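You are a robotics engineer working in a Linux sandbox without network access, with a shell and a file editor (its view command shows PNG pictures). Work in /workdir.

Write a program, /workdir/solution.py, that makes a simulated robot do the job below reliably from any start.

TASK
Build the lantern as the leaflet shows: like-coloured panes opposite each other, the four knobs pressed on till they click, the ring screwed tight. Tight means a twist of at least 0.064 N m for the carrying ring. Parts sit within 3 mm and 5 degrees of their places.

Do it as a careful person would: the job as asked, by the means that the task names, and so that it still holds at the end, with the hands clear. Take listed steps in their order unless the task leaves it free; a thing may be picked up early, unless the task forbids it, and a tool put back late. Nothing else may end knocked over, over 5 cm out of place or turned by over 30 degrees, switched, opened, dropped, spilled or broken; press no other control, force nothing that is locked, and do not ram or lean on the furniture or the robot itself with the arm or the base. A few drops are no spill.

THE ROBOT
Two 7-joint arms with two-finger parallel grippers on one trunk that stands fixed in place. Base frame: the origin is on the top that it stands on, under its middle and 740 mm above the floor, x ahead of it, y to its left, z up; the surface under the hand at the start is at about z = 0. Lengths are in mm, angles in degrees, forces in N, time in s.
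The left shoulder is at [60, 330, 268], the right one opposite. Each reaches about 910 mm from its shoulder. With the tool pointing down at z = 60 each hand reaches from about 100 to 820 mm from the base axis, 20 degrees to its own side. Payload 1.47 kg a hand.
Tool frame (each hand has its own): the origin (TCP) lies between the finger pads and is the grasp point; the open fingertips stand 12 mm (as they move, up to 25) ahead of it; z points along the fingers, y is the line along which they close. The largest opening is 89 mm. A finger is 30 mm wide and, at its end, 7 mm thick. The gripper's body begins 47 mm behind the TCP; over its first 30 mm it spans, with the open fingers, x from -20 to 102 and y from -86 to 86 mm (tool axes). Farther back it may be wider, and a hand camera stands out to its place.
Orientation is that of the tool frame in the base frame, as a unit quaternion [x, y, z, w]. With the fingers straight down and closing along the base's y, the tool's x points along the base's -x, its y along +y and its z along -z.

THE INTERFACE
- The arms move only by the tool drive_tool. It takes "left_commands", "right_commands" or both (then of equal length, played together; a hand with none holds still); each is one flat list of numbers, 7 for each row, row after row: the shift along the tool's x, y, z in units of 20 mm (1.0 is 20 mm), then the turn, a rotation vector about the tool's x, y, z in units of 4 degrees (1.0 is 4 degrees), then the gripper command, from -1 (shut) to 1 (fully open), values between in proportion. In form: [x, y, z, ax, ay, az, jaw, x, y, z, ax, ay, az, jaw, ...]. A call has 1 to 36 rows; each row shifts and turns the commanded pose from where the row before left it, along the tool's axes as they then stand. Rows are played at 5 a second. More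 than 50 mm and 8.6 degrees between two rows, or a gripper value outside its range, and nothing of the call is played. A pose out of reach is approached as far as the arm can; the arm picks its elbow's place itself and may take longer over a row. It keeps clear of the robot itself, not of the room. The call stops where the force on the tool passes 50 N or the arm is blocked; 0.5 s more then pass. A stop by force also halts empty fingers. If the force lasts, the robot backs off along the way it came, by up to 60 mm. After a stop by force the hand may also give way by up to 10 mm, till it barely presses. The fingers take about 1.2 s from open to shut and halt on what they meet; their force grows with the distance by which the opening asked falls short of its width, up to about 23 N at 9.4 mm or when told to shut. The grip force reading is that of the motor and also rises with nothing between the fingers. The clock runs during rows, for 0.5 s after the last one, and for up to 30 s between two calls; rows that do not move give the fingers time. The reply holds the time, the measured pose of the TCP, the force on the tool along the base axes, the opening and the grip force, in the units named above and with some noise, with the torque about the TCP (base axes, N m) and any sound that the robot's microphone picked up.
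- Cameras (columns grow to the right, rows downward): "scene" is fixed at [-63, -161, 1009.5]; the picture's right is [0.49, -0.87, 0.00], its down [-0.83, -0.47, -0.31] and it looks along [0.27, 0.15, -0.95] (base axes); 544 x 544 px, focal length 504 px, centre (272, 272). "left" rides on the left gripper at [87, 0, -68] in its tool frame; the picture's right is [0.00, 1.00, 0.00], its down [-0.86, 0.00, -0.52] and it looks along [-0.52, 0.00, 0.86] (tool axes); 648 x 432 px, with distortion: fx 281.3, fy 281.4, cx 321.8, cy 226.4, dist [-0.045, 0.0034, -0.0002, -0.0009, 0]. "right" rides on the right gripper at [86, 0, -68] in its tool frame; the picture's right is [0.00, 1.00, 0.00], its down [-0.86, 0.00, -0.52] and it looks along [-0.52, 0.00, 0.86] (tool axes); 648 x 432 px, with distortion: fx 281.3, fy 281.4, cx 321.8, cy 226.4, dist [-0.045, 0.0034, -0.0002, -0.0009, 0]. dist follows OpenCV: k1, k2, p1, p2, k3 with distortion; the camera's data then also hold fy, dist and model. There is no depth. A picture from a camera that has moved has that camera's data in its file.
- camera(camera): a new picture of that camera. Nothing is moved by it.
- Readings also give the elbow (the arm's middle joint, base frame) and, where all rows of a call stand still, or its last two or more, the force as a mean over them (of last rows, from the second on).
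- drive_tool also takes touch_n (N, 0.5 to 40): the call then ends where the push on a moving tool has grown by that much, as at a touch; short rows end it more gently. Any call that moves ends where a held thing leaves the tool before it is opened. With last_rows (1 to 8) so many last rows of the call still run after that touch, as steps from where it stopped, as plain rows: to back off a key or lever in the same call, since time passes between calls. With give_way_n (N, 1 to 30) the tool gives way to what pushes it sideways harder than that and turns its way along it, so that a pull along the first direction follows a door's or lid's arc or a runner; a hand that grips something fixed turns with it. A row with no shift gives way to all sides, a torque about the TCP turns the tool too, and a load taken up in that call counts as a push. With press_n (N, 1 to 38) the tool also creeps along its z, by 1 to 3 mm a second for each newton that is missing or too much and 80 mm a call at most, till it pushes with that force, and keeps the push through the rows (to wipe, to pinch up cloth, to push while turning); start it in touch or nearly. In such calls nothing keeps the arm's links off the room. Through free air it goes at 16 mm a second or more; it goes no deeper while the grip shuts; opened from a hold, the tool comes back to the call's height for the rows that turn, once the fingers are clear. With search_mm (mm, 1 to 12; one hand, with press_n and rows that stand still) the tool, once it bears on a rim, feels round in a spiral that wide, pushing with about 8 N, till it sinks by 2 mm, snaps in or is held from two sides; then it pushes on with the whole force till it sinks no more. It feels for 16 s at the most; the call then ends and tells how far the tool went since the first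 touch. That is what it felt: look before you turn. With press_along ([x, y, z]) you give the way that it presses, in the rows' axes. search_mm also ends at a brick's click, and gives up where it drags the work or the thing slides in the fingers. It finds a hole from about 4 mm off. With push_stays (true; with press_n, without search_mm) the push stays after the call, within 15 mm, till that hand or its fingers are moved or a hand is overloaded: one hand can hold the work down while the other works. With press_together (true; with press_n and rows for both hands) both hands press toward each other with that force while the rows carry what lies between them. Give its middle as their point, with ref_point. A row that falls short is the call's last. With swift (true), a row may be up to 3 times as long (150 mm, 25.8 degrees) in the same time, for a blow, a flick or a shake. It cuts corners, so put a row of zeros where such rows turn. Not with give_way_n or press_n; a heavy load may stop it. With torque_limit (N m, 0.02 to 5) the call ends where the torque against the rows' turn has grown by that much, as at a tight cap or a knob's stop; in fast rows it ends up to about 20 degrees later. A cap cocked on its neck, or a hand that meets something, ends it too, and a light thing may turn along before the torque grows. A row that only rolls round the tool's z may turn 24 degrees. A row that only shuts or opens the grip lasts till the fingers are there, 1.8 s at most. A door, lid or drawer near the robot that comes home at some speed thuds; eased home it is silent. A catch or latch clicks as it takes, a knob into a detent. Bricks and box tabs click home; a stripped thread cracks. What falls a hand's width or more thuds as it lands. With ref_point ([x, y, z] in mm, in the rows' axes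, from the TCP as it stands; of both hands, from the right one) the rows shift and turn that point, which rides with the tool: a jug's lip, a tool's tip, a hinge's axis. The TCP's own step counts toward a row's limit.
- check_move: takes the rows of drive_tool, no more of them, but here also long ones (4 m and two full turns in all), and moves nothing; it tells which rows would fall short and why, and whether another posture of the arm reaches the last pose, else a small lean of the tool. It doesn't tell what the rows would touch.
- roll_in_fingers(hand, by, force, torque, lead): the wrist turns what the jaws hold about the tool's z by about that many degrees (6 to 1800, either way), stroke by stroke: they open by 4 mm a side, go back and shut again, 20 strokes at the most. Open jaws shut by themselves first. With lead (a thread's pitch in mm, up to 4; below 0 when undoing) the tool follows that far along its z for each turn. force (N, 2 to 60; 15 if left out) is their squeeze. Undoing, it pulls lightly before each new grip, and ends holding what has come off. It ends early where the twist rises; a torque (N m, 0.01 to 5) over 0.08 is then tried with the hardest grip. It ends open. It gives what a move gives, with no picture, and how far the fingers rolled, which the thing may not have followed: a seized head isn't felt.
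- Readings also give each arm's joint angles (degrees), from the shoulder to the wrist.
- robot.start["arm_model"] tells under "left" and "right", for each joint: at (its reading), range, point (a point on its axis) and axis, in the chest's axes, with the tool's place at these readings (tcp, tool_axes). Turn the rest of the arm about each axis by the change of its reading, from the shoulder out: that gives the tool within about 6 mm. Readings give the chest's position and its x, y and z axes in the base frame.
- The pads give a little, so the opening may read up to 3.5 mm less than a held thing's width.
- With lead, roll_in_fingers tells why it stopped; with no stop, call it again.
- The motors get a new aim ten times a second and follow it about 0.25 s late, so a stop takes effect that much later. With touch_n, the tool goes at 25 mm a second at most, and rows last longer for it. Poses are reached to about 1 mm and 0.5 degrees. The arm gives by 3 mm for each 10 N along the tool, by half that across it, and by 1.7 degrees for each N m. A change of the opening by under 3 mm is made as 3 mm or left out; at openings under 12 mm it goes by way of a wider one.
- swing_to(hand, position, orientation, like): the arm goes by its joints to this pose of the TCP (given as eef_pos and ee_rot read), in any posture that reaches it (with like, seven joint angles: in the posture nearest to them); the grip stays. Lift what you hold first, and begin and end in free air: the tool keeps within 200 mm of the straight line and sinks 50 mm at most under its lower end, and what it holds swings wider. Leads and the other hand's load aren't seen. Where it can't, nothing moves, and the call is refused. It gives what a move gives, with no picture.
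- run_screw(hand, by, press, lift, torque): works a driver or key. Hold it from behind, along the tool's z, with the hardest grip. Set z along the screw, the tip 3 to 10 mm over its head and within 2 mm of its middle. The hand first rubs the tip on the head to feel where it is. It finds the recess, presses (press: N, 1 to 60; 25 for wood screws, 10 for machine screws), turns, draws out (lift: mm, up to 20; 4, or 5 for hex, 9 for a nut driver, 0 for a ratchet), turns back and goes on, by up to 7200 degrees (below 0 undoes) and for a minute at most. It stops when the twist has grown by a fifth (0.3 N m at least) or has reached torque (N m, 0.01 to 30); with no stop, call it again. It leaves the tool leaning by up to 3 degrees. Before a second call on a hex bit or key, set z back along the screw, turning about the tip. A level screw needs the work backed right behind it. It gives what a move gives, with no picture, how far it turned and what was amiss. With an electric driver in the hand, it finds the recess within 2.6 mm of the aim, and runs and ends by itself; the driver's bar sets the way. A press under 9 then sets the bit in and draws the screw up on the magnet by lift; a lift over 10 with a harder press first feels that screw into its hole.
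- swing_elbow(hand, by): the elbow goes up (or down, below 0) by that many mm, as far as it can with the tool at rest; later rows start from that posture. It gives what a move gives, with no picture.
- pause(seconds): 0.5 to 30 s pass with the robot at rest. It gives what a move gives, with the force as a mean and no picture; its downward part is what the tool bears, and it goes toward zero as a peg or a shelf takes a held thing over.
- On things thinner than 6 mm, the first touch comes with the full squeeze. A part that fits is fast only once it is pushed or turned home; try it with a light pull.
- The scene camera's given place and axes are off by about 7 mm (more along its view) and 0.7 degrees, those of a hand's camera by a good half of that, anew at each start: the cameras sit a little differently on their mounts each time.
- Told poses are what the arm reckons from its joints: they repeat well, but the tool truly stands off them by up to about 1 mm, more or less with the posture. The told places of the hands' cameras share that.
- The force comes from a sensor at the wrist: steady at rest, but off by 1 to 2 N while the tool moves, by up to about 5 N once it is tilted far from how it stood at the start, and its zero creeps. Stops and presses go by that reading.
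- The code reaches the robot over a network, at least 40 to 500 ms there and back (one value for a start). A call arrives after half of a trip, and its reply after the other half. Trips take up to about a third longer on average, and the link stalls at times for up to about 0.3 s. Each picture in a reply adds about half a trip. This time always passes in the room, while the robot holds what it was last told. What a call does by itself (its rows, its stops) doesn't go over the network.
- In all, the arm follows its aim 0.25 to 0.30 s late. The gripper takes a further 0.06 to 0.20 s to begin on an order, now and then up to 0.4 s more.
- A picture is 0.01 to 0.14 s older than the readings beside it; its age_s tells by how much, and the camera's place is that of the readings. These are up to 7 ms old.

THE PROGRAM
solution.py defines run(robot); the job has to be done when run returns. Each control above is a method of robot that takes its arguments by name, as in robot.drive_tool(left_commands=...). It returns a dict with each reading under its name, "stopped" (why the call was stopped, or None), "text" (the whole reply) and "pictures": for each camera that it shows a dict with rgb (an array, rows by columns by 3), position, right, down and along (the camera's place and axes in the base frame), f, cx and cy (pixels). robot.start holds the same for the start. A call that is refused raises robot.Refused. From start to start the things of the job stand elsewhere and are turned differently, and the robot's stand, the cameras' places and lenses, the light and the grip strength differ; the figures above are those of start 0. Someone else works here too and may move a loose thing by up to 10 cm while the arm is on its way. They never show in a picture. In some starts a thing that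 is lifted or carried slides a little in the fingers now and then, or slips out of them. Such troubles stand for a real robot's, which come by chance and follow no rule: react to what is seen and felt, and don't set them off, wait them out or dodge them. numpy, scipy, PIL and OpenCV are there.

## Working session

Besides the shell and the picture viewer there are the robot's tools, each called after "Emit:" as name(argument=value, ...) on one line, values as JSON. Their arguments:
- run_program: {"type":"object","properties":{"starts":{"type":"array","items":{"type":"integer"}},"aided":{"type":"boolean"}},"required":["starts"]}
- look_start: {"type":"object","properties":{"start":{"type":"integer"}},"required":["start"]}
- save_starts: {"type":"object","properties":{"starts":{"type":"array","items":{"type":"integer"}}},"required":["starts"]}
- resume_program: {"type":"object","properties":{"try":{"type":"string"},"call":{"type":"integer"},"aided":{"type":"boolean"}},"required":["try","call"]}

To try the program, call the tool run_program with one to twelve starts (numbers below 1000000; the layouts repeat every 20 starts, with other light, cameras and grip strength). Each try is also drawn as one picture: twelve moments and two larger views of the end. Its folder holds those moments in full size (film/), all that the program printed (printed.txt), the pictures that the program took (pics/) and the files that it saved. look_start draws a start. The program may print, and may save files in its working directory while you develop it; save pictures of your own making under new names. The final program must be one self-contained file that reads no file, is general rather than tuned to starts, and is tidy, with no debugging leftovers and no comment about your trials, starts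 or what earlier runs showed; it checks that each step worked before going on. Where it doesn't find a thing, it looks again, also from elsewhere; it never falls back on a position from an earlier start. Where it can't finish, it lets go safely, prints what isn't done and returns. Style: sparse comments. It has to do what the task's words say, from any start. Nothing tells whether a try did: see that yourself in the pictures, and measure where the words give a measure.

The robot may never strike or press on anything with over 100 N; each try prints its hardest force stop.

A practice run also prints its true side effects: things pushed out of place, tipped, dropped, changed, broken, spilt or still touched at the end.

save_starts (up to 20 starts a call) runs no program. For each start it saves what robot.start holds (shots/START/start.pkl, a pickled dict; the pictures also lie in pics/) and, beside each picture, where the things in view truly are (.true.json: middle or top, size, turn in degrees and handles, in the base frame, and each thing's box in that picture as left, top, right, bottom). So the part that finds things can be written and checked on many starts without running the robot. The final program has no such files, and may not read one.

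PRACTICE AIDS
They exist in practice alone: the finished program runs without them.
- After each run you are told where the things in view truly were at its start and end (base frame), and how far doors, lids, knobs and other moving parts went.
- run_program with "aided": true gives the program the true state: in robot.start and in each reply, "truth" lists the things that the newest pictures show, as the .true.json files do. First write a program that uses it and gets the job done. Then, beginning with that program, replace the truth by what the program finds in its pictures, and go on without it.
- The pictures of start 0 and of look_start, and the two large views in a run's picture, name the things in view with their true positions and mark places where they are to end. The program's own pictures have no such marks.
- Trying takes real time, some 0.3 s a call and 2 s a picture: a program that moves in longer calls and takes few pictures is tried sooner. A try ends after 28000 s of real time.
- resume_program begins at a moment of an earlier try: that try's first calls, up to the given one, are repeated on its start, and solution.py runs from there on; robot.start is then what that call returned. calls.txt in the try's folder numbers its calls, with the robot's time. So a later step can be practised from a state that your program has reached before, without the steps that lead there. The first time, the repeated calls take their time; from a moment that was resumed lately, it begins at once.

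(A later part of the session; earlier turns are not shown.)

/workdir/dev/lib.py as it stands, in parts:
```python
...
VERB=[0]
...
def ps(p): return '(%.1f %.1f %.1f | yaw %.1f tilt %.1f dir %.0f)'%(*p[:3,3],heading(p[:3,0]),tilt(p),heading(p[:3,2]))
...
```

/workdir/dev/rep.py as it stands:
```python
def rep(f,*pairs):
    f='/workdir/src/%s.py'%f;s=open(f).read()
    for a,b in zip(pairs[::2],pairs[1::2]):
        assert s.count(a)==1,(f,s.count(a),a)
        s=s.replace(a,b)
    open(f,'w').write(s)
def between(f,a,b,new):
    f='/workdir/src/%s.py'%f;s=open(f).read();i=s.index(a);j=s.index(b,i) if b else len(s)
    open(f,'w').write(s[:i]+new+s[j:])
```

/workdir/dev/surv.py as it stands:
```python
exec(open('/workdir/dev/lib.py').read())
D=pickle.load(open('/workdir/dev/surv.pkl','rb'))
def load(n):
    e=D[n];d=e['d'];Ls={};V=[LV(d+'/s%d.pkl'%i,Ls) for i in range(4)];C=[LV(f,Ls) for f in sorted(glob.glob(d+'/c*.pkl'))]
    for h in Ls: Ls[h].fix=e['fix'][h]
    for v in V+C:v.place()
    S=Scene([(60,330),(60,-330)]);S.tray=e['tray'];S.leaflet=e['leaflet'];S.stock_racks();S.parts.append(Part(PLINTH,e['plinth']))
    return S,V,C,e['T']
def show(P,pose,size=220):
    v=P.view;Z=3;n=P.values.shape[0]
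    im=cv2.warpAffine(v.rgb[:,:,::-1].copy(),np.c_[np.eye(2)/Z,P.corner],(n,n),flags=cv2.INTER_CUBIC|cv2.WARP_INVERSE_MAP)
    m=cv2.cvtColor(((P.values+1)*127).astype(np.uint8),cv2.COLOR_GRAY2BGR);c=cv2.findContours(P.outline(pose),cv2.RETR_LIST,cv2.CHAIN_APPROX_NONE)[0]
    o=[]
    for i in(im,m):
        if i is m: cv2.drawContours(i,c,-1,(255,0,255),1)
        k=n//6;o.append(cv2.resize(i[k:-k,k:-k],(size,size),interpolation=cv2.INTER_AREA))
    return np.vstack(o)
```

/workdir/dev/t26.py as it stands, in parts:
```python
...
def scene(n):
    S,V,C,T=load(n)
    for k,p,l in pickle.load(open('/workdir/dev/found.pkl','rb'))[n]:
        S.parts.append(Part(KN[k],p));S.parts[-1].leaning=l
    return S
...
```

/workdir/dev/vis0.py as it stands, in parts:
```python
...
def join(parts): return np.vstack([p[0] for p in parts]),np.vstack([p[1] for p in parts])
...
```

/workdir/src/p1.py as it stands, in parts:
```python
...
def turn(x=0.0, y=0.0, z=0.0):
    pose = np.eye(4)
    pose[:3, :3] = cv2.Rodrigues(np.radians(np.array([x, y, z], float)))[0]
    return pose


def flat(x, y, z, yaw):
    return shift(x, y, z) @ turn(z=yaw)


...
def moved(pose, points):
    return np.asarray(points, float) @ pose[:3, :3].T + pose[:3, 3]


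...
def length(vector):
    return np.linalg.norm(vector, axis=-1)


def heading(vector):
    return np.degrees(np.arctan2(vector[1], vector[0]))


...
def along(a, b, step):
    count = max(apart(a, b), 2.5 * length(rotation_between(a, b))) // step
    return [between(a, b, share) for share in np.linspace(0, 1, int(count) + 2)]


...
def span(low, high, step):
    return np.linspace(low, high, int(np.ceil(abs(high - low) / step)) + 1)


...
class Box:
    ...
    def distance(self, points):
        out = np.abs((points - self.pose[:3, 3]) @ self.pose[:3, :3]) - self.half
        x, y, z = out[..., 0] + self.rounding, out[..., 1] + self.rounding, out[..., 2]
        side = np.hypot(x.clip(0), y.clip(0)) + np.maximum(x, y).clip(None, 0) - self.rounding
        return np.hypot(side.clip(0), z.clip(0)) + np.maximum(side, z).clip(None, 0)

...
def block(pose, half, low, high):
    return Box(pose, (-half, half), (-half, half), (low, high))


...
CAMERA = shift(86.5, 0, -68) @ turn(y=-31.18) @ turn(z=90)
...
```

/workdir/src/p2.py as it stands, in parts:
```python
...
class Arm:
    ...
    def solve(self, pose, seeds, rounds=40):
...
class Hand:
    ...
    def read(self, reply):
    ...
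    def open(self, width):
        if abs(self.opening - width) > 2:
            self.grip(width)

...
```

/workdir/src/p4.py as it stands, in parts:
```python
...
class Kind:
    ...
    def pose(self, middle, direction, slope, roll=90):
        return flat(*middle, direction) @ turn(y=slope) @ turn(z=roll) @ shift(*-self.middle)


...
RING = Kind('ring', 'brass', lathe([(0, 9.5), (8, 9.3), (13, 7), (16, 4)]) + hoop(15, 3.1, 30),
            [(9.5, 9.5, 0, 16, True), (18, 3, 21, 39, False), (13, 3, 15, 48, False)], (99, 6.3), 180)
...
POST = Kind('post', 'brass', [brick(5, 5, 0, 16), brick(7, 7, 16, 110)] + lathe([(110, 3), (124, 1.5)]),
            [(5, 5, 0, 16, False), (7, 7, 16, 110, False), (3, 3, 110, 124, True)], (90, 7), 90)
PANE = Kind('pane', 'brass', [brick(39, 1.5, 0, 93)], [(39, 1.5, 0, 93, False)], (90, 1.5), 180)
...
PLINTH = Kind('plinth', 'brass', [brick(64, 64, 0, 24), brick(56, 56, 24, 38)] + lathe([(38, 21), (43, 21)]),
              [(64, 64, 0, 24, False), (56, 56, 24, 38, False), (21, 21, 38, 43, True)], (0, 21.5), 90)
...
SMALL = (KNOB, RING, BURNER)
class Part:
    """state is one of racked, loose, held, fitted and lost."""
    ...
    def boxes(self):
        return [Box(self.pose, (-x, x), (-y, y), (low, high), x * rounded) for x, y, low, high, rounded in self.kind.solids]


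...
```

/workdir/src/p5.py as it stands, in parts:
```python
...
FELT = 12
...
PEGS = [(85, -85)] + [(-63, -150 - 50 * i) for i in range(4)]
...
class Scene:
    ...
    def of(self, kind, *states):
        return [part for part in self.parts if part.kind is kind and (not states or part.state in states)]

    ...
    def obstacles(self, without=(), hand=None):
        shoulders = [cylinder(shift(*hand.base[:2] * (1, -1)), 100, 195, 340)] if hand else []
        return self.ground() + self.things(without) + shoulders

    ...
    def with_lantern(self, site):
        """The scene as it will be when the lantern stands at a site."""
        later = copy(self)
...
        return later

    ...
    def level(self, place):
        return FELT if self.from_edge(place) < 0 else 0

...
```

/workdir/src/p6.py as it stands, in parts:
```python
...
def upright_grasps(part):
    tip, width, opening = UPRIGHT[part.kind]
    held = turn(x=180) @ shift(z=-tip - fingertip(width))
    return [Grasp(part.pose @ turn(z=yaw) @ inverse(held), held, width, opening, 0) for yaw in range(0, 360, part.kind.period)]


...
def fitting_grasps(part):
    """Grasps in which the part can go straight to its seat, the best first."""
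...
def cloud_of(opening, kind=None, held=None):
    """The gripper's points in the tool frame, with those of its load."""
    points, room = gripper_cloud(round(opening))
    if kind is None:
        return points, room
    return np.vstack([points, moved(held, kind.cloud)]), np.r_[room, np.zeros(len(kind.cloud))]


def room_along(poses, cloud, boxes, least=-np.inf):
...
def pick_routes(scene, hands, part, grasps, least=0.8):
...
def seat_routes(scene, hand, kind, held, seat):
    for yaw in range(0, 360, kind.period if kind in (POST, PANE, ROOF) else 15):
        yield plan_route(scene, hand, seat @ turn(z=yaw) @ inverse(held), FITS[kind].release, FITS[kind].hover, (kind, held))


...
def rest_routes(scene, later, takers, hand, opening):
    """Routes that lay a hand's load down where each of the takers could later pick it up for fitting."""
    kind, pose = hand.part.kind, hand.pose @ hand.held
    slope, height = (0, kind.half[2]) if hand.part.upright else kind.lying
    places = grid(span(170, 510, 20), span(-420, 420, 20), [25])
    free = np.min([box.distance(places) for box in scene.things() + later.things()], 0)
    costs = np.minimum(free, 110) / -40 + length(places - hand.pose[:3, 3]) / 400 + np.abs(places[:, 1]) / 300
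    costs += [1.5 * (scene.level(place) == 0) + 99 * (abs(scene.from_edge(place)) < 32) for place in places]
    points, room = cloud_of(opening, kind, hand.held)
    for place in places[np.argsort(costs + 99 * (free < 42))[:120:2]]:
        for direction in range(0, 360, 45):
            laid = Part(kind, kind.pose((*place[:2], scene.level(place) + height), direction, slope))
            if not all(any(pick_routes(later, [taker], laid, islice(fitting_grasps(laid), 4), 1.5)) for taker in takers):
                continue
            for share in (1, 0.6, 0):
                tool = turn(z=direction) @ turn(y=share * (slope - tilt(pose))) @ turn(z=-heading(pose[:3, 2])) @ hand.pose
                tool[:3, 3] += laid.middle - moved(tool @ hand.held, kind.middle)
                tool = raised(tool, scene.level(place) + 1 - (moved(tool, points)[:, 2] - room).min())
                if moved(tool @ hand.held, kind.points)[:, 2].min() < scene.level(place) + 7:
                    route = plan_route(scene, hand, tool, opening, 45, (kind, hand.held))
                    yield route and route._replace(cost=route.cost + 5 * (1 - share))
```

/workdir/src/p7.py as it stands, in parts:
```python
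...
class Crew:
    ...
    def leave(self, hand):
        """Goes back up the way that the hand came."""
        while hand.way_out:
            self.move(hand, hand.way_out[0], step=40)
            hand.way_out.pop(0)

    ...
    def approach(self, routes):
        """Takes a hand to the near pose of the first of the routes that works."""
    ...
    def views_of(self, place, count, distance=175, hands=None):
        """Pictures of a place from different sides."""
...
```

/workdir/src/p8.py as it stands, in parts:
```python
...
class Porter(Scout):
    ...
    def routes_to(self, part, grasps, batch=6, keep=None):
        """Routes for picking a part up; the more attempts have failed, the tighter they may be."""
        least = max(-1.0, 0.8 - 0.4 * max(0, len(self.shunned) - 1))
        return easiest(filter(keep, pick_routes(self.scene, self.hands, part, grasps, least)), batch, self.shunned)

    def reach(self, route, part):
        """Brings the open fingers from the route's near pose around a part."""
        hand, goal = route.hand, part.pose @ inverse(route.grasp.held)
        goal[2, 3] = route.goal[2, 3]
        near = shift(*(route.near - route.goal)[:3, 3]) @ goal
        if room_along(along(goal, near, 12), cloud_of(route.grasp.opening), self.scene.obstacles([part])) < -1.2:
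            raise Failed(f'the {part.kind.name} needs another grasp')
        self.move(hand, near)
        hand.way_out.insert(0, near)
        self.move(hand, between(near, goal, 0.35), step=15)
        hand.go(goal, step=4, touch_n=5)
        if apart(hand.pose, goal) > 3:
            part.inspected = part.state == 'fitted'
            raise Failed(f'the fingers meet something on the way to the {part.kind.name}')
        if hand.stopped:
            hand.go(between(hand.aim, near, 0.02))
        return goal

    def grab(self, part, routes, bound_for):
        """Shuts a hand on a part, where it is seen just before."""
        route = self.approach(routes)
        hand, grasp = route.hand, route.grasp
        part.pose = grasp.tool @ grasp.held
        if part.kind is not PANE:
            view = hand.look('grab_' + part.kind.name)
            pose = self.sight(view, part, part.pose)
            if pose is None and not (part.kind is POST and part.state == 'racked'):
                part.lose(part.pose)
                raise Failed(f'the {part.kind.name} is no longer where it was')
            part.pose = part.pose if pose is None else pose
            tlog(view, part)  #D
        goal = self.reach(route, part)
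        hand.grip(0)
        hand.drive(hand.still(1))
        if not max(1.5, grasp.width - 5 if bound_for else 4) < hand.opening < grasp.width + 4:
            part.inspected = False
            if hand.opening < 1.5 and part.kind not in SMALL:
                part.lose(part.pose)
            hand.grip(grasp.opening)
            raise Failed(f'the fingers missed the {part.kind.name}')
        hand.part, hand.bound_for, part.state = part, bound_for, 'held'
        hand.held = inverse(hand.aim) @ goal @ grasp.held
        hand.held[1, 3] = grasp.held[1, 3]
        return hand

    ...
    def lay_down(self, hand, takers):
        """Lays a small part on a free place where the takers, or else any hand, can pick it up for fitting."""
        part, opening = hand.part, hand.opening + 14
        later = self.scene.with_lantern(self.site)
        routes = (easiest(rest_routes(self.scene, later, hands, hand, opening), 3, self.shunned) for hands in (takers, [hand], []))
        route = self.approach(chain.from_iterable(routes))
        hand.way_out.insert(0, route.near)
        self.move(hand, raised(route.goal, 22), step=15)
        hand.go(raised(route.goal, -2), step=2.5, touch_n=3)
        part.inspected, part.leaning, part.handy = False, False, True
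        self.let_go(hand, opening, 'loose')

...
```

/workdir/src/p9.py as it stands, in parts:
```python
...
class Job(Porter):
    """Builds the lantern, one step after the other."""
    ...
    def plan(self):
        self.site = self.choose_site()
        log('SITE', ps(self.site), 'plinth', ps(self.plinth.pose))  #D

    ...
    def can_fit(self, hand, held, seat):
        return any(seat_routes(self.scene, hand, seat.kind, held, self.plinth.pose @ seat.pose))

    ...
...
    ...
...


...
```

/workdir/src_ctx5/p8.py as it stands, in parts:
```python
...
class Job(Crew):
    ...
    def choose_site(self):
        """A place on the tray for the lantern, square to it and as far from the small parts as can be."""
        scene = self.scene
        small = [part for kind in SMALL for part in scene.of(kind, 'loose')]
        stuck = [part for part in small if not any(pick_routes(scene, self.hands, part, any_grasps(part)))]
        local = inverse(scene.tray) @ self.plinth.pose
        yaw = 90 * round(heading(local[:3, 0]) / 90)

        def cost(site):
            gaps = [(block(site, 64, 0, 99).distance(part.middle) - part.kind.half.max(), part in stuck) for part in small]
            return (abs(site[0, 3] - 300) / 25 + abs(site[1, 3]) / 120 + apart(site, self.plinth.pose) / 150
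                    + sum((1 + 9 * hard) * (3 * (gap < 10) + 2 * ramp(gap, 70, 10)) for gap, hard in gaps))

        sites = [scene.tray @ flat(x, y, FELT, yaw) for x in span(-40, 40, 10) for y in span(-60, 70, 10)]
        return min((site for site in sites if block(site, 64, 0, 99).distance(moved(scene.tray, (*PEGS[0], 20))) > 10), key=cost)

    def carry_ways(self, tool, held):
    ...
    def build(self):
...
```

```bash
    def put_down(self, hand):
        """Lays a small part down for a hand that can fit it."""
        seat = next(seat for seat in self.seats if not seat.done)
        takers = self.hands
        if seat.kind is hand.part.kind and self.plinth.state == 'fitted':
            model = Part(seat.kind, seat.kind.pose((0, 0, 0), 0, seat.kind.lying[0]))
            held = next(fitting_grasps(model)).held
            takers = [taker for taker in sorted(self.hands, key=lambda other: other is not hand) if self.can_fit(taker, held, seat)][:1]
        self.lay_down(hand, takers)

    def mount(self, seat):
        """Fits the part in the hand to its seat."""
        hand, fit = self.loaded(), FITS[seat.kind]
        part = hand.part
        seat.misses += 1
        if part.kind in SMALL and seat.misses % 2 == 0:
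            hand.bound_for = None
        routes = seat_routes(self.scene, hand, part.kind, hand.held, self.plinth.pose @ seat.pose)
        route = self.approach(easiest(routes, 12, self.shunned))
        place = seat.pose @ turn(z=heading((inverse(self.plinth.pose @ seat.pose) @ route.goal @ hand.held)[:3, 0]))
        view = hand.look('over_' + part.kind.name)
        if part.kind in (BURNER, POST, ROOF):
            self.sight_load(hand, view)
        else:  #D
            tlog(view, Part(part.kind, view.tool @ hand.held, state='held'))  #D
        self.sight_lantern(hand, view)
        goal = self.plinth.pose @ place @ inverse(hand.held)
        near = raised(goal, fit.hover)
        self.move(hand, near)
        hand.way_out.insert(0, near)
        hand.heard = ''
        self.lower(hand, goal, fit)
        seat.part, seat.fast, seat.turned = part, 'snap' in hand.heard and part.kind is KNOB, 0
        self.let_go(hand, fit.release, 'fitted')
        part.pose = self.plinth.pose @ place
        if part.kind not in (KNOB, RING):
            self.confirm(hand, part)
        else:  #D
            tlog(hand.look('done_' + part.kind.name), part)  #D

    def click(self, seat):
        """Presses a knob home with the shut fingers."""
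        knob = seat.part
        route = self.approach(easiest(press_routes(self.scene, self.hands, knob), 1, self.shunned))
        hand = route.hand
        if route.goal[2, 2] < -0.9:
            self.sight_lantern(hand, hand.look('press'))
        goal = knob.pose @ inverse(route.grasp.held)
        hand.way_out.insert(0, raised(goal, 16))
        self.move(hand, hand.way_out[0])
        rest = hand.force
        hand.go(raised(goal, -8), step=2, touch_n=4)
        log('  tip at %.1f' % (hand.pose[2, 3] - goal[2, 3]))  #D
        if not hand.stopped:
            knob.lose(knob.pose)
            raise Failed('the knob is not on its pin')
        before, hand.heard = hand.pose[2, 3], ''
        for force in (25, 32, 38):
            if not hand.heard:
                self.press(hand, force, rest)
        if 'snap' not in hand.heard:
            self.move(hand, raised(goal, 6), step=4)
            hand.go(raised(goal, -8), step=2, touch_n=4)
            log('  tip now at %.1f' % (hand.pose[2, 3] - goal[2, 3]))  #D
            if not hand.stopped or hand.pose[2, 3] > max(before - 1.2, goal[2, 3] - 1.5):
                raise Failed('the knob does not click')
        seat.fast = True
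        self.move(hand, hand.way_out[0], step=8)
        hand.way_out.pop(0)

    def stroke(self, hand, rest):
        """Turns the ring by about half a turn, in small steps where it resists; the angle, and whether it is tight."""
        start, angle, careful, twists = hand.aim, 0, 0, [0]
        while angle < (195 if careful else 177):
            if careful:
                hand.go(hand.aim @ turn(z=1.2), wait=2)
                careful -= 1
                twists.append(hand.torque[2] - rest)
                if twists[-1] > 1.5 * TIGHT or min(twists[-2:]) > TIGHT:
                    return angle, True
            else:
                step = min(60, 180 - angle)
                hand.go(hand.aim @ shift(z=step / 430) @ turn(z=step), twist=10, torque_limit=0.05)
                careful = 30 if hand.stopped else 0
            angle = (rotation_between(start, hand.aim)[2] + 90) % 360 - 90
        return angle, False

    def screw(self, seat):
        """Turns the ring down by its hoop, stroke by stroke, until it is tight."""
        ring = seat.part

        def turns(route):
            return follow(route.hand, route.joints, [route.top @ turn(z=angle) for angle in range(0, 220, 24)], []) is not None

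        route = self.approach(self.routes_to(ring, [grasp._replace(opening=46) for grasp in upright_grasps(ring)], 4, turns))
        hand = route.hand
        view = hand.look('ring')
        self.sight_lantern(hand, view)
        tlog(view, ring)  #D
        self.reach(route._replace(goal=route.goal), ring)
        for _ in range(18):
            hand.drive(hand.still(3))
            rest = hand.torque[2]
            hand.grip(0)
            if hand.opening < 3:
                hand.grip(46)
                ring.lose(ring.pose)
                raise Failed('the ring is not on its thread')
            angle, tight = self.stroke(hand, rest)
            seat.turned += angle
            ring.pose = ring.pose @ shift(z=-angle / 360) @ turn(z=-angle)
            hand.grip(46)
            log('  turned %.0f' % seat.turned, tight)  #D
            if tight:
                tlog(hand.look('tight'), ring)  #D
                seat.fast = seat.turned > 3 * 360
                break
            for _ in range(2):
                self.move(hand, hand.aim @ turn(z=(int(angle > 0) - 0.0) * 0 - angle / 2 if angle > 185 else -90), twist=22)
        if not seat.fast:
            raise Failed('the ring does not go down on its thread')

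    # ---- the order of the steps

    def next_step(self):
        """The first thing that remains to be done, with its arguments; None once the lantern is built."""
        hand = self.loaded()
        seat = next((seat for seat in self.seats if not seat.done), None)
        if not self.surveyed:
            return self.survey,
        if hand and hand.part is self.plinth:
            return self.set_plinth,
        if hand:
            return (self.mount, hand.bound_for) if hand.bound_for else (self.put_down, hand)
        if seat is None:
            return None
        for part in self.scene.parts:
            if part.state == 'lost' and not part.sought:
                return self.search, part
        if self.site is None:
            return self.plan,
        stage = seat.kind if self.plinth.state == 'fitted' else PLINTH
        if stage not in self.tidied + [POST, KNOB, RING]:
            return self.tidy, stage
        if stage is PLINTH:
            return self.set_plinth,
        if not seat.filled:
            return self.fetch, seat
        return self.click if seat.kind is KNOB else self.screw, seat

    def progress(self):
        return self.surveyed + (self.surveyed and self.plinth.state == 'fitted') + sum(seat.done for seat in self.seats)

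    def build(self):
        """Takes the steps until the lantern stands or too many of them have led nowhere."""
        best, steps, failures, trouble = 0, 0, 0, 'the steps lead nowhere'
        while step := self.next_step():
            if steps > 45 or failures > 12:
                raise Failed(trouble)
            steps, self.route = steps + 1, None
            log('STEP', step[0].__name__, *[getattr(getattr(a, 'kind', a), 'name', '') for a in step[1:]], '@%.0f' % self.hands[0].reply['time'])  #D
            try:
                step[0](*step[1:])
            except (Failed, self.refused) as error:
                log('FAILED', error)  #D
                failures, trouble = failures + 1, error
                self.shunned += [self.route] * bool(self.route)
            if self.progress() > best:
                best, steps, failures, self.shunned = self.progress(), 0, 0, []

    def finish(self):
        """Puts down what is still held and takes the hands away."""
        for _ in range(3):
            with suppress(Failed, self.refused):
                hand = self.loaded()
                if hand and hand.part is self.plinth:
                    self.set_down(hand)
                elif hand and hand.part.kind in SMALL:
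                    self.lay_down(hand, [])
                elif hand:
                    self.put_back(hand)
                for hand in self.hands:
                    self.park(hand)

    def undone(self):
        return ', '.join(dict.fromkeys(seat.kind.name for seat in self.seats if not seat.done))


def run(robot):
    job = Job(robot)
    try:
        job.build()
    except Failed as error:
        print(f'Not done: {job.undone()} ({error}).')
    finally:
        job.finish()
E
python3 - <<'E'
exec(open('/workdir/dev/rep.py').read())
rep('p1',"from copy import copy\n","from contextlib import suppress\nfrom copy import copy\n")
rep('p5',"""    def standing(self, without=()):""","""    def small_parts(self):
        return [part for kind in SMALL for part in self.of(kind, 'loose')]

    def standing(self, without=()):""",
"later.parts = [part for part in self.standing() if part.kind in SMALL and part.state == 'loose'] + [Part(LANTERN, site)]","later.parts = self.small_parts() + [Part(LANTERN, site)]")
rep('p9',"""                self.move(hand, hand.aim @ turn(z=(int(angle > 0) - 0.0) * 0 - angle / 2 if angle > 185 else -90), twist=22)""",
"""                self.move(hand, hand.aim @ turn(z=-90), twist=22)""",
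"        self.reach(route._replace(goal=route.goal), ring)\n","        self.reach(route, ring)\n")
E
bash dev/mk.sh; grep -n "Tz" runs/016_start47/log.txt | tail -40 | cut -c1-200
```

```text
173:  1301.8 r [294.5  28.6 252.2] e [-0.4  0.4 -0.2] F [-0.3 -0.1  0. ] Tz -0.01 op 6.0 {'torque_limit': 0.05}
174:  1303.4 r [294.5  28.6 252.2] e [-0.4  0.4 -0.2] F [-0.3 -0.1  0. ] Tz -0.02 op 6.0 
175:  1305.9 r [294.9  29.  252.5] e [-0.   0.8  0.1] F [-0.3 -0.2  0.2] Tz -0.02 op 46.0 
178:  1308.5 r [295.   28.5 252.6] e [ 0.  -0.3  0.4] F [-0.1 -0.2  0. ] Tz -0.01 op 46.0 
179:  1310.4 r [294.7  28.2 252.7] e [-0.3 -0.6  0.5] F [-0.1 -0.2  0.1] Tz -0.01 op 46.0 
180:  1312.3 r [294.7  28.2 252.6] e [-0.3 -0.6  0.4] F [-0.1 -0.2  0.2] Tz -0.02 op 6.0 
181:  1313.8 r [294.7  28.2 252.6] e [-0.3 -0.6  0.4] F [-0.1 -0.1  0.1] Tz -0.02 op 6.0 
182:  1318.7 r [294.6  28.9 252.3] e [-0.4  0.1  0.5] F [ 0.  -0.3  0.2] Tz -0.08 op 6.0 {'torque_limit': 0.05} stopped in row 18 (right hand): the torque grew by the amount asked
183:  1320.2 r [294.6  28.7 252.3] e [ 0.  -0.2  0. ] F [0.2 0.2 0.2] Tz -0.09 op 6.0 
206:  1321.8 r [294.5  28.6 252. ] e [-0.1 -0.3 -0.3] F [-0.2  0.   0.2] Tz 0.04 op 6.0 
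210:  1324.1 r [294.6  28.7 252. ] e [0.1 0.1 0.4] F [-0.1 -0.1  0. ] Tz 0.04 op 6.0 
212:  1325.8 r [294.6  28.7 252. ] e [0.1 0.1 0.4] F [-0.1 -0.1  0.2] Tz 0.05 op 6.0 
214:  1327.4 r [294.6  28.7 252. ] e [0.1 0.1 0.4] F [-0.1 -0.2  0.2] Tz 0.06 op 6.0 
216:  1329.1 r [294.6  28.7 252. ] e [0.1 0.1 0.4] F [-0.2 -0.2  0.2] Tz 0.06 op 6.0 
218:  1330.8 r [294.6  28.8 252. ] e [0.1 0.2 0.4] F [-0.1 -0.2  0.1] Tz 0.09 op 6.0 
222:  1333.0 r [294.5  28.8 252. ] e [-0.2  0.  -0.1] F [-0.1 -0.3  0. ] Tz 0.08 op 6.0 
224:  1334.8 r [294.5  28.8 252. ] e [-0.2  0.  -0.1] F [-0.1 -0.2  0.2] Tz 0.09 op 6.0 
226:  1336.5 r [294.5  28.9 252.2] e [-0.2  0.1  0.1] F [-0.4 -0.1  0.5] Tz 0.19 op 6.0 
228:  1338.0 r [294.4  28.9 252.2] e [-0.3  0.1  0.1] F [ 0.2 -0.5  0.1] Tz 0.68 op 6.5 
230:  1339.6 r [294.5  28.9 252.3] e [-0.2  0.1  0.2] F [ 0.1 -0.4  0.4] Tz 0.74 op 7.2 
234:  1341.7 r [294.5  28.9 252.3] e [-0.2 -0.1 -0. ] F [ 0.1 -0.7  0.5] Tz 0.76 op 8.0 
236:  1343.2 r [294.5  28.8 252.3] e [-0.2 -0.2 -0. ] F [-1.4  1.6  0.1] Tz 0.79 op 8.8 
238:  1345.0 r [294.6  28.7 252.3] e [-0.1 -0.3 -0. ] F [-0.1 -0.5  0.3] Tz 0.77 op 10.0 
240:  1346.5 r [294.5  28.9 252.3] e [-0.2 -0.1 -0. ] F [ 0.1 -0.4 -0.1] Tz 0.79 op 10.8 
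242:  1348.2 r [294.4  29.  252.3] e [-0.3  0.  -0. ] F [ 0.  -0.4  0.3] Tz 0.79 op 11.5 
246:  1350.7 r [294.6  28.8 252.3] e [-0.  -0.1 -0. ] F [ 0.  -0.4  0.3] Tz 0.79 op 12.8 
248:  1352.2 r [294.5  28.9 252.2] e [-0.1 -0.  -0.1] F [ 0.  -0.2  0.2] Tz 0.79 op 13.5 
250:  1353.7 r [294.4  29.  252.2] e [-0.2  0.1 -0.1] F [ 0.3 -0.4  0. ] Tz 0.8 op 14.5 
252:  1355.2 r [294.5  28.8 252.2] e [-0.1 -0.1 -0.1] F [ 0.1 -0.7  0.2] Tz 0.76 op 15.5 
254:  1357.0 r [294.6  28.8 252.1] e [-0.  -0.1 -0.2] F [-1.2  1.6  0.2] Tz 0.79 op 16.5 
258:  1359.2 r [294.5  28.9 252. ] e [-0.3  0.2 -0.1] F [ 0.1 -0.6  0.2] Tz 0.79 op 17.2 
260:  1360.7 r [294.5  29.  252. ] e [-0.3  0.3 -0.1] F [ 0.2 -0.4  0. ] Tz 0.76 op 18.0 
262:  1362.5 r [294.6  28.8 251.9] e [-0.2  0.1 -0.2] F [-0.2 -0.5 -0.1] Tz 0.76 op 19.2 
264:  1364.0 r [294.5  29.  251.8] e [-0.3  0.3 -0.3] F [ 0.1 -0.6  0.1] Tz 0.77 op 20.0 
266:  1365.5 r [294.5  29.1 251.7] e [-0.3  0.4 -0.4] F [ 0.1 -0.4  0.2] Tz 0.76 op 20.5 
270:  1367.7 r [294.6  28.8 251.6] e [ 0.1 -0.  -0. ] F [-0.3 -0.7  0.2] Tz 0.72 op 21.5 
272:  1370.0 r [294.5  28.9 251.6] e [-0.   0.1 -0. ] F [ 0.1 -0.4  0.2] Tz 0.72 op 22.5 
274:  1371.7 r [294.8  28.4 251.7] e [ 0.3 -0.4  0.1] F [0.4 0.  0.3] Tz 0.7 op 22.8 
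276:  1373.2 r [294.7  28.6 251.6] e [ 0.2 -0.2 -0. ] F [0.4 0.1 0.1] Tz 0.73 op 23.2 
278:  1375.5 r [294.9  28.8 251.9] e [ 0.4 -0.   0.3] F [-0.2 -0.2  0. ] Tz -0.02 op 46.0 
```

```bash
cd /workdir && python3 - <<'E'
exec(open('/workdir/dev/rep.py').read())
rep('p8',"            part.inspected = part.state == 'fitted'\n","            part.inspected = False\n")
E
cat > dev/mock.py <<'E'
# dry run of the planning on the surveyed layouts: python3 dev/mock.py [-v] n...
exec(open('/workdir/dev/surv.py').read())
SCENE=[None];KN={k.name:k for k in SMALL};OUT=[]
def log(*a):
    s=' '.join(map(str,a))
    if VERB[0]: print(s)
    if s.startswith(('FAILED','SITE','TIDY')): OUT.append(s[:60])
class MH(Hand):
    def go(s,pose,step=30,twist=8,wait=0,**o):
        for p in along(s.aim,pose,50)[1:]:
            j=s.arm.solve(p,s.joints,14)
            if len(j): s.joints=j[0]
            else: OUT.append('IK? '+s.name+ps(p))
        s.aim=s.pose=pose;s.stopped='touch' if o.get('touch_n')==4 else None
    def drive(s,rows,**o): s.heard='snap'
    def can_go(s,*p): return True
    def grip(s,w): s.opening=w if w else s.expect
    def swing(s,pose,j): s.aim=s.pose=pose;s.joints=j;s.swings+=1;return True
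    def look(s,tag=''):
        class V: origin=moved(s.pose,CAMERA[:3,3]);tool=s.pose
        return V
    swings=0;expect=0
Hand=MH
class MJ(Job):
    def survey(s):
        S,V,C,T=load(s.n)
        for k,p,l in pickle.load(open('/workdir/dev/found.pkl','rb'))[s.n]:
            S.parts.append(Part(KN[k],p));S.parts[-1].leaning=l
        s.scene.tray,s.scene.leaflet,s.scene.parts=S.tray,S.leaflet,S.parts
        for p in S.of(PANE)[:2]: p.red=True
        s.plinth=S.of(PLINTH)[0];s.surveyed=True
    def inspect(s,p): s.views_of(p.middle,2);p.inspected=True
    def sight(s,v,part,pose): return s.site if part is s.plinth and s.carried else pose
    carried=False
    def set_down(s,h): Job.set_down(s,h);s.carried=True
    def sight_load(s,*a): pass
    sight_lantern=confirm=sight_load
    def reach(s,route,part):
        route.hand.expect=route.grasp.width
        if part.kind in SMALL and part.state!='fitted': OUT.append('%s%s%.0f'%(route.hand.name[0].upper(),part.kind.name[0],route.cost))
        return Job.reach(s,route,part)
    def lower(s,h,goal,fit): h.go(goal);h.heard='';OUT.append('>') if h.part.kind in SMALL else None
    def lay_down(s,h,t):
        p=h.part;up=p.upright;Job.lay_down(s,h,t);m=p.middle;k=p.kind;sl,ht=(0,k.half[2]) if up else k.lying
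        p.pose=k.pose((*m[:2],s.scene.level(m)+ht),heading(p.pose[:3,2]),sl);OUT.append('(%.0f,%.0f)'%tuple(m[:2]))
    def stroke(s,h,r): h.go(h.aim@turn(z=90));h.go(h.aim@turn(z=90));return 180,s.seats[-1].turned>1500
    def search(s,p): p.sought=True
if __name__=='__main__':
  a=sys.argv[1:]
  if '-v' in a: VERB[0]=1;a.remove('-v')
  for n in [int(x) for x in a] or sorted(D):
    class RB:
        start=pickle.load(open('/workdir/shots/%d/start.pkl'%(n%20),'rb'))
        class Refused(Exception): pass
    J=MJ(RB);J.n=n;OUT.clear();t0=time.time()
    try: J.build();r='OK'
    except Failed as e: r='FAIL %s: %s'%(e,J.undone())
    J.finish()
    print(n,r,'%.0fs'%(time.time()-t0),'swings',sum(h.swings for h in J.hands),' '.join(OUT)[:900],flush=True)
E
OMP_NUM_THREADS=1 timeout 550 python3 dev/mock.py 27 2>&1 | tail -20
```

```text
27 OK 65s swings 38 SITE (294.9 28.6 12.0 | yaw -1.5 tilt 0.0 dir 88) plinth (24 Lb5 (290,180) Lb1 > Lk2 (270,200) Lk3 > Lk6 (270,200) Rk2 > Rk5 (270,200) Rk1 > Rk14 (270,200) Lk6 > Lr1 >
```

```bash
cd /workdir && export OMP_NUM_THREADS=1 OPENBLAS_NUM_THREADS=1; (python3 dev/mock.py 20 21 22 23 24 25 26 28 29 > /tmp/m1.txt 2>&1 &) ; timeout 575 python3 dev/mock.py 30 31 32 34 35 36 38 39 > /tmp/m2.txt 2>&1; cat /tmp/m1.txt /tmp/m2.txt | sed -E 's/ \| yaw[^)]*\) plinth \([0-9.]*//'
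```

```text
20 FAIL no pane can be taken: pane, roof, knob, ring 37s swings 17 SITE (289.5 37.3 12.0 Lb7 (210,200) Rb1 > FAILED no pane can be taken FAILED no pane can be taken FAILED no pane can be taken FAILED no pane can be taken FAILED no pane can be taken FAILED no pane can be taken FAILED no pane can be taken FAILED no pane can be taken FAILED no pane can be taken FAILED no pane can be taken FAILED no pane can be taken FAILED no pane can be taken FAILED no pane can be taken
21 OK 80s swings 33 SITE (292.4 148.5 12.0 Rb1 > Lk10 (170,-100) Lk0 > Lk0 (170,-20) Lk1 > Lk6 (170,-0) Lk0 > Lk12 (170,-20) Lk2 > Lr2 > IK? left(292.4 148.5 252.7 | yaw 60.7 tilt 180.0 dir -119) IK? left(292.4 148.5 252.7 | yaw 42.7 tilt 180.0 dir -119) IK? left(292.4 148.5 252.7 | yaw 24.7 tilt 180.0 dir -119) IK? left(292.4 148.5 252.7 | yaw 6.7 tilt 180.0 dir -119) IK? left(292.4 148.5 252.7 | yaw -11.3 tilt 180.0 dir -119) IK? left(292.4 148.5 252.7 | yaw -29.3 tilt 180.0 dir -119) IK? left(292.4 148.5 252.7 | yaw -11.3 tilt 180.0 dir -119) IK? left(292.4 148.5 252.7 | yaw 6.7 tilt 180.0 dir -119) IK? left(292.4 148.5 252.7 | yaw 24.7 tilt 180.0 dir -119) IK? left(292.4 148.5 252.7 | yaw 42.7 tilt 180.0 dir -119) IK? left(292.4 148.5 252.7 | yaw 60.7 tilt 180.0 dir -119) IK? left(292.4 148.5 252.7 | yaw 60.7 tilt 180.0 dir -119) IK? left(292.4 148.5 252.7 | yaw 42.
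22 OK 90s swings 42 SITE (260.1 118.9 12.0 | yaw 90.6 tilt 0.0 dir -139) plinth  Rb0 > Lk0 > Lk0 > Lk8 (250,-20) Lk1 > Lk7 (250,-20) Lk2 > Rr3 (250,-20) Rr1 > IK? right(260.1 118.9 297.7 | yaw -116.4 tilt 180.0 dir -44) IK? right(260.1 118.9 302.7 | yaw -134.4 tilt 180.0 dir -44) IK? right(260.1 118.9 340.8 | yaw -134.4 tilt 180.0 dir -44)
23 FAIL no pane can be taken: pane, roof, knob, ring 124s swings 9 SITE (330.3 35.2 12.0 TIDY knob [193.2  145.99   8.  ] TIDY knob [193.2  145.99   8.  ] Lb1 > TIDY knob [193.2  145.99   8.  ] FAILED no pane can be taken FAILED no pane can be taken FAILED no pane can be taken FAILED no pane can be taken FAILED no pane can be taken FAILED no pane can be taken FAILED no pane can be taken FAILED no pane can be taken FAILED no pane can be taken FAILED no pane can be taken FAILED no pane can be taken FAILED no pane can be taken FAILED no pane can be taken
24 OK 114s swings 40 SITE (302.2 163.1 12.0 Rb0 > Lk1 > Lk3 > Lk14 (250,20) Rk2 > Rk7 (290,20) Lk4 > Lr6 (290,20) Rr2 > IK? right(302.2 163.1 297.7 | yaw -115.2 tilt 180.0 dir -43) IK? right(302.2 163.1 302.7 | yaw -133.2 tilt 180.0 dir -43) IK? right(302.2 163.1 340.8 | yaw -133.2 tilt 180.0 dir -43)
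25 OK 86s swings 56 SITE (318.0 -15.5 12.0 Lb18 (190,-0) Rb3 > Rk2 > Lk2 > Lk1 (190,40) Rk3 > Rk14 (190,0) Rk1 > Lr2 >
30 OK 73s swings 50 SITE (301.6 47.5 12.0 TIDY burner [356.27 124.31  28.  ] Rb0 (410,160) Rb3 > Lk1 (250,180) Rk1 > Lk4 (250,180) Lk6 > Lk8 (410,160) Lk1 > Lk12 (170,-100) Lk1 > Lr2 > IK? right(301.6 47.5 252.7 | yaw -117.4 tilt 180.0 dir 45) IK? right(301.6 47.5 252.7 | yaw -135.4 tilt 180.0 dir 45) IK? right(301.6 47.5 252.7 | yaw -153.4 tilt 180.0 dir 45) IK? right(301.6 47.5 252.7 | yaw -171.4 tilt 180.0 dir 45) IK? right(301.6 47.5 252.7 | yaw 170.6 tilt 180.0 dir 45) IK? right(301.6 47.5 252.7 | yaw 152.6 tilt 180.0 dir 45) IK? right(301.6 47.5 252.7 | yaw 134.6 tilt 180.0 dir 45) IK? right(301.6 47.5 252.7 | yaw 152.6 tilt 180.0 dir 45) IK? right(301.6 47.5 252.7 | yaw 170.6 tilt 180.0 dir 45) IK? right(301.6 47.5 252.7 | yaw -171.4 tilt 180.0 dir 45) IK? right(301.6 47.5 252.7 | yaw -153.4 tilt 180.0 dir 45) IK? right(301.6 47.5 252.7 | yaw -135.4 tilt 180.0 d
31 OK 95s swings 35 SITE (291.0 36.1 12.0 Lb2 > Lk2 > Rk15 (250,200) Rk1 > Rk3 (290,200) Rk1 > Lk10 (290,200) Lk3 > Lr9 (290,200) Lr3 >
32 FAIL the steps lead nowhere: ring 203s swings 53 SITE (290.1 86.2 12.0 Lb2 > Rk3 > Rk8 > Rk13 (170,-80) Rk2 > Rk0 (170,-60) Lk4 > Lr5 (410,80) Lr2 (410,80) Lr1 (410,80) Lr1 (410,80) Lr1 (410,80) Lr1 (410,80) Lr1 (410,80) Lr1 (410,80) Lr1 (410,80) Lr1 (410,80) Lr1 (410,80) Lr1 (410,80) Lr1 (410,80) Lr1 (410,80) Lr1 (410,80) Lr1 (410,80) Lr1 (410,80) Lr1 (410,80) Lr1 (410,80) Lr1 (410,80) Lr1 (410,80) Lr1 (410,80) Lr1 (410,80)
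```

```bash
cd /workdir && pkill -f mock.py; cat /tmp/m1.txt | tail -3 | cut -c1-300; cat > dev/t39.py <<'E'
exec(open('/workdir/dev/mock.py').read().split("if __name__")[0])
def mk(n):
    class RB:
        start=pickle.load(open('/workdir/shots/%d/start.pkl'%(n%20),'rb'))
        class Refused(Exception): pass
    J=MJ(RB);J.n=n;J.survey();return J
if __name__=='__main__':
  for n in (20,23):
    J=mk(n);J.plan();S=J.scene;J.plinth.pose=J.site;print(n,'tray',ps(S.tray),'leaflet',ps(S.leaflet),'site',ps(J.site))
    for p in S.of(PANE):
        for g in upright_grasps(p):
            print(' pane',p.middle,'room',[round(room_along([g.tool],cloud_of(o),S.obstacles([p])),1) for o in (3,22)],[len(list(pick_routes(S,[h],p,[g]))) for h in J.hands])
    for p,s in zip(S.of(POST),J.seats[1:5]): p.pose=J.site@s.pose
    for s in J.seats[5:9]: print(' seat',[J.can_fit(h,g.held,s) for h in J.hands])
  J=mk(32);J.plan();S=J.scene;J.plinth.pose=J.site;print('tray',ps(S.tray),'leaflet',ps(S.leaflet),'site',ps(J.site))
  S.parts=[J.plinth]+[Part(s.kind,J.site@s.pose) for s in J.seats[:-1]]
  m=Part(RING,RING.pose((0,0,0),0,99));g=next(fitting_grasps(m))
  print([[round(heading(r.goal[:3,2])) for r in seat_routes(S,h,RING,g.held,J.site@J.seats[-1].pose) if r] for h in J.hands])
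E
OMP_NUM_THREADS=1 python3 dev/t39.py
```

```text
23 FAIL no pane can be taken: pane, roof, knob, ring 124s swings 9 SITE (330.3 35.2 12.0 | yaw 0.1 tilt 0.0 dir 93) plinth (196 TIDY knob [193.2  145.99   8.  ] TIDY knob [193.2  145.99   8.  ] Lb1 > TIDY knob [193.2  145.99   8.  ] FAILED no pane can be taken FAILED no pane can be taken FAILED no p
24 OK 114s swings 40 SITE (302.2 163.1 12.0 | yaw 1.8 tilt 0.0 dir 101) plinth (2 Rb0 > Lk1 > Lk3 > Lk14 (250,20) Rk2 > Rk7 (290,20) Lk4 > Lr6 (290,20) Rr2 > IK? right(302.2 163.1 297.7 | yaw -115.2 tilt 180.0 dir -43) IK? right(302.2 163.1 302.7 | yaw -133.2 tilt 180.0 dir -43) IK? right(302.2 163.
25 OK 86s swings 56 SITE (318.0 -15.5 12.0 | yaw 1.3 tilt 0.0 dir -99) plinth (2 Lb18 (190,-0) Rb3 > Rk2 > Lk2 > Lk1 (190,40) Rk3 > Rk14 (190,0) Rk1 > Lr2 >
20 tray (279.5 97.3 0.0 | yaw 0.0 tilt 0.0 dir 48) leaflet (466.6 164.3 -0.0 | yaw 0.3 tilt 0.0 dir -53) site (289.5 37.3 12.0 | yaw 0.0 tilt 0.0 dir 48)
 pane [319.6 -65.7  62.8] room [np.float64(15.4), np.float64(6.9)] [1, 1]
 pane [319.6 -65.7  62.8] room [np.float64(15.4), np.float64(6.9)] [1, 1]
 pane [ 319.63 -115.7    62.8 ] room [np.float64(15.4), np.float64(6.9)] [1, 1]
 pane [ 319.63 -115.7    62.8 ] room [np.float64(15.4), np.float64(6.9)] [1, 1]
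 pane [ 319.65 -165.7    62.8 ] room [np.float64(15.4), np.float64(6.9)] [1, 1]
 pane [ 319.65 -165.7    62.8 ] room [np.float64(15.4), np.float64(6.9)] [1, 1]
 pane [ 319.68 -215.7    62.8 ] room [np.float64(15.4), np.float64(6.9)] [1, 1]
 pane [ 319.68 -215.7    62.8 ] room [np.float64(15.4), np.float64(6.9)] [1, 1]
 seat [True, True]
 seat [True, True]
 seat [True, True]
 seat [True, True]
23 tray (330.2 95.2 0.0 | yaw 0.1 tilt 0.0 dir 93) leaflet (507.3 171.7 0.0 | yaw 5.4 tilt 0.0 dir 102) site (330.3 35.2 12.0 | yaw 0.1 tilt 0.0 dir 93)
 pane [370.52 -67.77  62.8 ] room [np.float64(15.4), np.float64(6.9)] [1, 1]
 pane [370.52 -67.77  62.8 ] room [np.float64(15.4), np.float64(6.9)] [1, 1]
 pane [ 370.61 -117.77   62.8 ] room [np.float64(15.4), np.float64(6.9)] [1, 1]
 pane [ 370.61 -117.77   62.8 ] room [np.float64(15.4), np.float64(6.9)] [1, 1]
 pane [ 370.71 -167.77   62.8 ] room [np.float64(15.4), np.float64(6.9)] [1, 1]
 pane [ 370.71 -167.77   62.8 ] room [np.float64(15.4), np.float64(6.9)] [1, 1]
 pane [ 370.8  -217.77   62.8 ] room [np.float64(15.4), np.float64(6.9)] [1, 1]
 pane [ 370.8  -217.77   62.8 ] room [np.float64(15.4), np.float64(6.9)] [1, 1]
 seat [True, True]
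 seat [True, True]
 seat [True, True]
 seat [True, True]
tray (330.1 96.1 0.0 | yaw -0.1 tilt 0.0 dir 104) leaflet (482.2 215.5 0.0 | yaw 3.1 tilt 0.0 dir 128) site (290.1 86.2 12.0 | yaw -0.1 tilt 0.0 dir 104)
[[-90, -75, -60, -30, -15, 0, 60, 75, 90, 105, 120, 135, 150, 165, 180, -165, -150, -135, -120, -105], [45, 75, 90, 105, 120, 135, 150, 165, 180]]
```

```bash
cd /workdir && cat > dev/t40.py <<'E'
exec(open('/workdir/dev/t39.py').read().split("if __name__==")[0].replace("if __name__\")[0])","if __name__\")[0])"))
E
python3 - <<'E'
s=open('/workdir/dev/t39.py').read()
head=s[:s.index("if __name__=='__main__'")]
open('/workdir/dev/mk39.py','w').write(head)
open('/workdir/dev/t40.py','w').write('''exec(open('/workdir/dev/mk39.py').read())
J=mk(32);J.plan();S=J.scene;J.plinth.pose=J.site;J.plinth.state='fitted'
ring=S.of(RING)[0]
S.parts=[J.plinth]+[Part(s.kind,J.site@s.pose,state='fitted') for s in J.seats[:-1]]
for s,p in zip(J.seats,S.parts[1:]): s.part=p;s.fast=True
S.parts.append(ring)
later=S.with_lantern(J.site);later.parts=later.parts[-1:]
for d in range(0,360,45):
    ring.pose=RING.pose((410,80,18.3),d,99);ring.leaning=False
    print(d,[(r.hand.name,round(r.cost,1),J.can_fit(r.hand,r.grasp.held,J.seats[-1])) for r in pick_routes(S,J.hands,ring,fitting_grasps(ring))],[(r.hand.name) for r in pick_routes(later,J.hands,ring,fitting_grasps(ring),1.5)])
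''')
E
OMP_NUM_THREADS=1 python3 dev/t40.py
```

```text
0 [('left', np.float64(1.8), True), ('right', np.float64(2.1), True), ('left', np.float64(7.4), True), ('right', np.float64(7.7), True)] []
45 [] []
90 [] []
135 [] []
180 [] []
225 [] []
270 [] []
315 [] []
```

```bash
cd /workdir && python3 - <<'E'
exec(open('/workdir/dev/rep.py').read())
rep('p6',"""    for place in places[np.argsort(costs + 99 * (free < 42))[:120:2]]:
        for direction""","""    costs += 99 * (free < 42)
    while costs.min() < 50:
        place = places[np.argmin(costs)]
        costs[length(places - place) < 35] = 99
        for direction""")
rep('p8',"for hands in (takers, [hand], []))","for hands in (takers, [hand]))")
rep('p9',"""        sites = [scene.tray @ flat(x, y, FELT, yaw) for x in span(-40, 40, 10) for y in span(-60, 70, 10)]
        return min((site for site in sites if block(site, 64, 0, 99).distance(moved(scene.tray, (*PEGS[0], 20))) > 10), key=cost)
""","""        def works(site):
            posts = [box for seat in self.seats if seat.kind is POST for box in Part(POST, site @ seat.pose).boxes()]
            grasps = [upright_grasps(pane)[0].tool for pane in scene.of(PANE)]
            return (block(site, 64, 0, 99).distance(moved(scene.tray, (*PEGS[0], 20))) > 10
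                    and room_along(grasps, cloud_of(22), posts) > 3)

        sites = [scene.tray @ flat(x, y, FELT, yaw) for x in span(-40, 40, 10) for y in span(-60, 70, 10)]
        return next(filter(works, sorted(sites, key=cost)))
""",
"abs(site[1, 3]) / 120 + apart","(site[1, 3] / 90) ** 2 + apart",
"""        route = self.approach(self.routes_to(ring, [grasp""","""        for hand in self.hands:
            self.leave(hand)
        route = self.approach(self.routes_to(ring, [grasp""")
E
export OMP_NUM_THREADS=1 OPENBLAS_NUM_THREADS=1; (python3 dev/mock.py 20 23 32 26 28 29 21 22 24 > /tmp/m1.txt 2>&1 &) ; timeout 575 python3 dev/mock.py 34 35 36 38 39 30 31 > /tmp/m2.txt 2>&1; cat /tmp/m1.txt /tmp/m2.txt | sed -E 's/ \| yaw[^)]*\) plinth \([0-9.]*//' | cut -c1-400
```

```text
20 FAIL no hand can get there: ring 113s swings 58 SITE (289.5 57.3 12.0 Lb7 (210,200) Rb1 > Lk6 (210,220) Rk1 > Rk5 (210,220) Lk10 > Lk4 (210,220) Rk1 > Lk17 (250,240) Lk13 > Lr10 FAILED no hand can get there FAILED no hand can get there FAILED no hand can get there FAILED no hand can get there FAILED no hand can get there FAILED no hand can get there FAILED no hand can get there FAILED no hand c
23 FAIL no hand can get there: ring 207s swings 40 SITE (330.3 55.2 12.0 TIDY knob [193.2  145.99   8.  ] TIDY knob [193.2  145.99   8.  ] Lb1 > TIDY knob [193.2  145.99   8.  ] TIDY knob [193.2  145.99   8.  ] Lk4 > Rk15 (290,220) Rk1 > Rk4 (290,220) Rk1 > Rk11 (250,220) Lk12 > Rr12 FAILED no hand can get there FAILED no hand can get there FAILED no hand can get there FAILED no hand can get there
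32 FAIL no hand can get there: ring 83s swings 31 SITE (290.1 86.2 12.0 Lb2 > Rk3 > Rk8 > Rk13 (170,-80) Rk2 > Rk0 (410,180) Lk1 > Lr5 FAILED no hand can get there FAILED no hand can get there FAILED no hand can get there FAILED no hand can get there FAILED no hand can get there FAILED no hand can get there FAILED no hand can get there FAILED no hand can get there FAILED no hand can get there FAIL
34 FAIL no hand can get there: ring 129s swings 41 SITE (260.9 34.3 12.0 Rb1 > Rk0 > Rk8 (210,-100) Rk2 > Lk4 (230,-100) Lk1 > Lk23 (250,160) Lk7 > Rr18 FAILED no hand can get there FAILED no hand can get there FAILED no hand can get there FAILED no hand can get there FAILED no hand can get there FAILED no hand can get there FAILED no hand can get there FAILED no hand can get there FAILED no hand 
35 FAIL the steps lead nowhere: burner, post, pane, roof, knob, ring 35s swings 49 SITE (282.0 -22.7 12.0 | yaw -0.0 tilt 0.0 dir -123) plinth  Lb2 (290,100) Lb2 (290,100) Lb2 (290,100) Lb2 (290,100) Lb2 (290,100) Lb2 (290,100) Lb2 (290,100) Lb2 (290,100) Lb2 (290,100) Lb2 (290,100) Lb2 (290,100) Lb2 (290,100) Lb2 (290,100) Lb2 (290,100) Lb2 (290,100) Lb2 (290,100) Lb2 (290,100) Lb2 (290,100) Lb2 
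36 FAIL no hand can get there: burner, post, pane, roof, knob, ring 30s swings 3 SITE (308.4 51.0 12.0 TIDY ring [337.75  58.85  18.3 ] Lr0 FAILED no hand can get there FAILED no hand can get there FAILED no hand can get there FAILED no hand can get there FAILED no hand can get there FAILED no hand can get there FAILED no hand can get there FAILED no hand can get there FAILED no hand can get there
38 FAIL no hand can get there: ring 90s swings 44 SITE (301.8 115.9 12.0 Rb8 (350,-20) Rb5 > Lk2 > Lk2 > Lk4 (250,-20) Lk1 > Lk2 > Lr8 FAILED no hand can get there FAILED no hand can get there FAILED no hand can get there FAILED no hand can get there FAILED no hand can get there FAILED no hand can get there FAILED no hand can get there FAILED no hand can get there FAILED no hand can get there FAIL
39 FAIL no hand can get there: ring 103s swings 43 SITE (301.4 155.9 12.0 Rb1 (250,20) Rb1 > Rk2 > Rk1 > Rk25 (290,20) Rk0 > Lk5 (250,20) Lk2 > Lr5 FAILED no hand can get there FAILED no hand can get there FAILED no hand can get there FAILED no hand can get there FAILED no hand can get there FAILED no hand can get there FAILED no hand can get there FAILED no hand can get there FAILED no hand can g
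30 OK 101s swings 55 SITE (301.6 47.5 12.0 TIDY burner [356.27 124.31  28.  ] Rb0 (410,160) Rb3 > Lk1 (250,180) Rk1 > Lk4 (250,180) Lk6 > Lk8 (250,180) Rk1 > Lk11 (170,-100) Lk1 > Lr2 > IK? right(301.6 47.5 252.7 | yaw -117.4 tilt 180.0 dir 45) IK? right(301.6 47.5 252.7 | yaw -135.4 tilt 180.0 dir 45) IK? right(301.6 47.5 252.7 | yaw -153.4 tilt 180.0 dir 45) IK? right(301.6 47.5 252.7 | yaw -171
```

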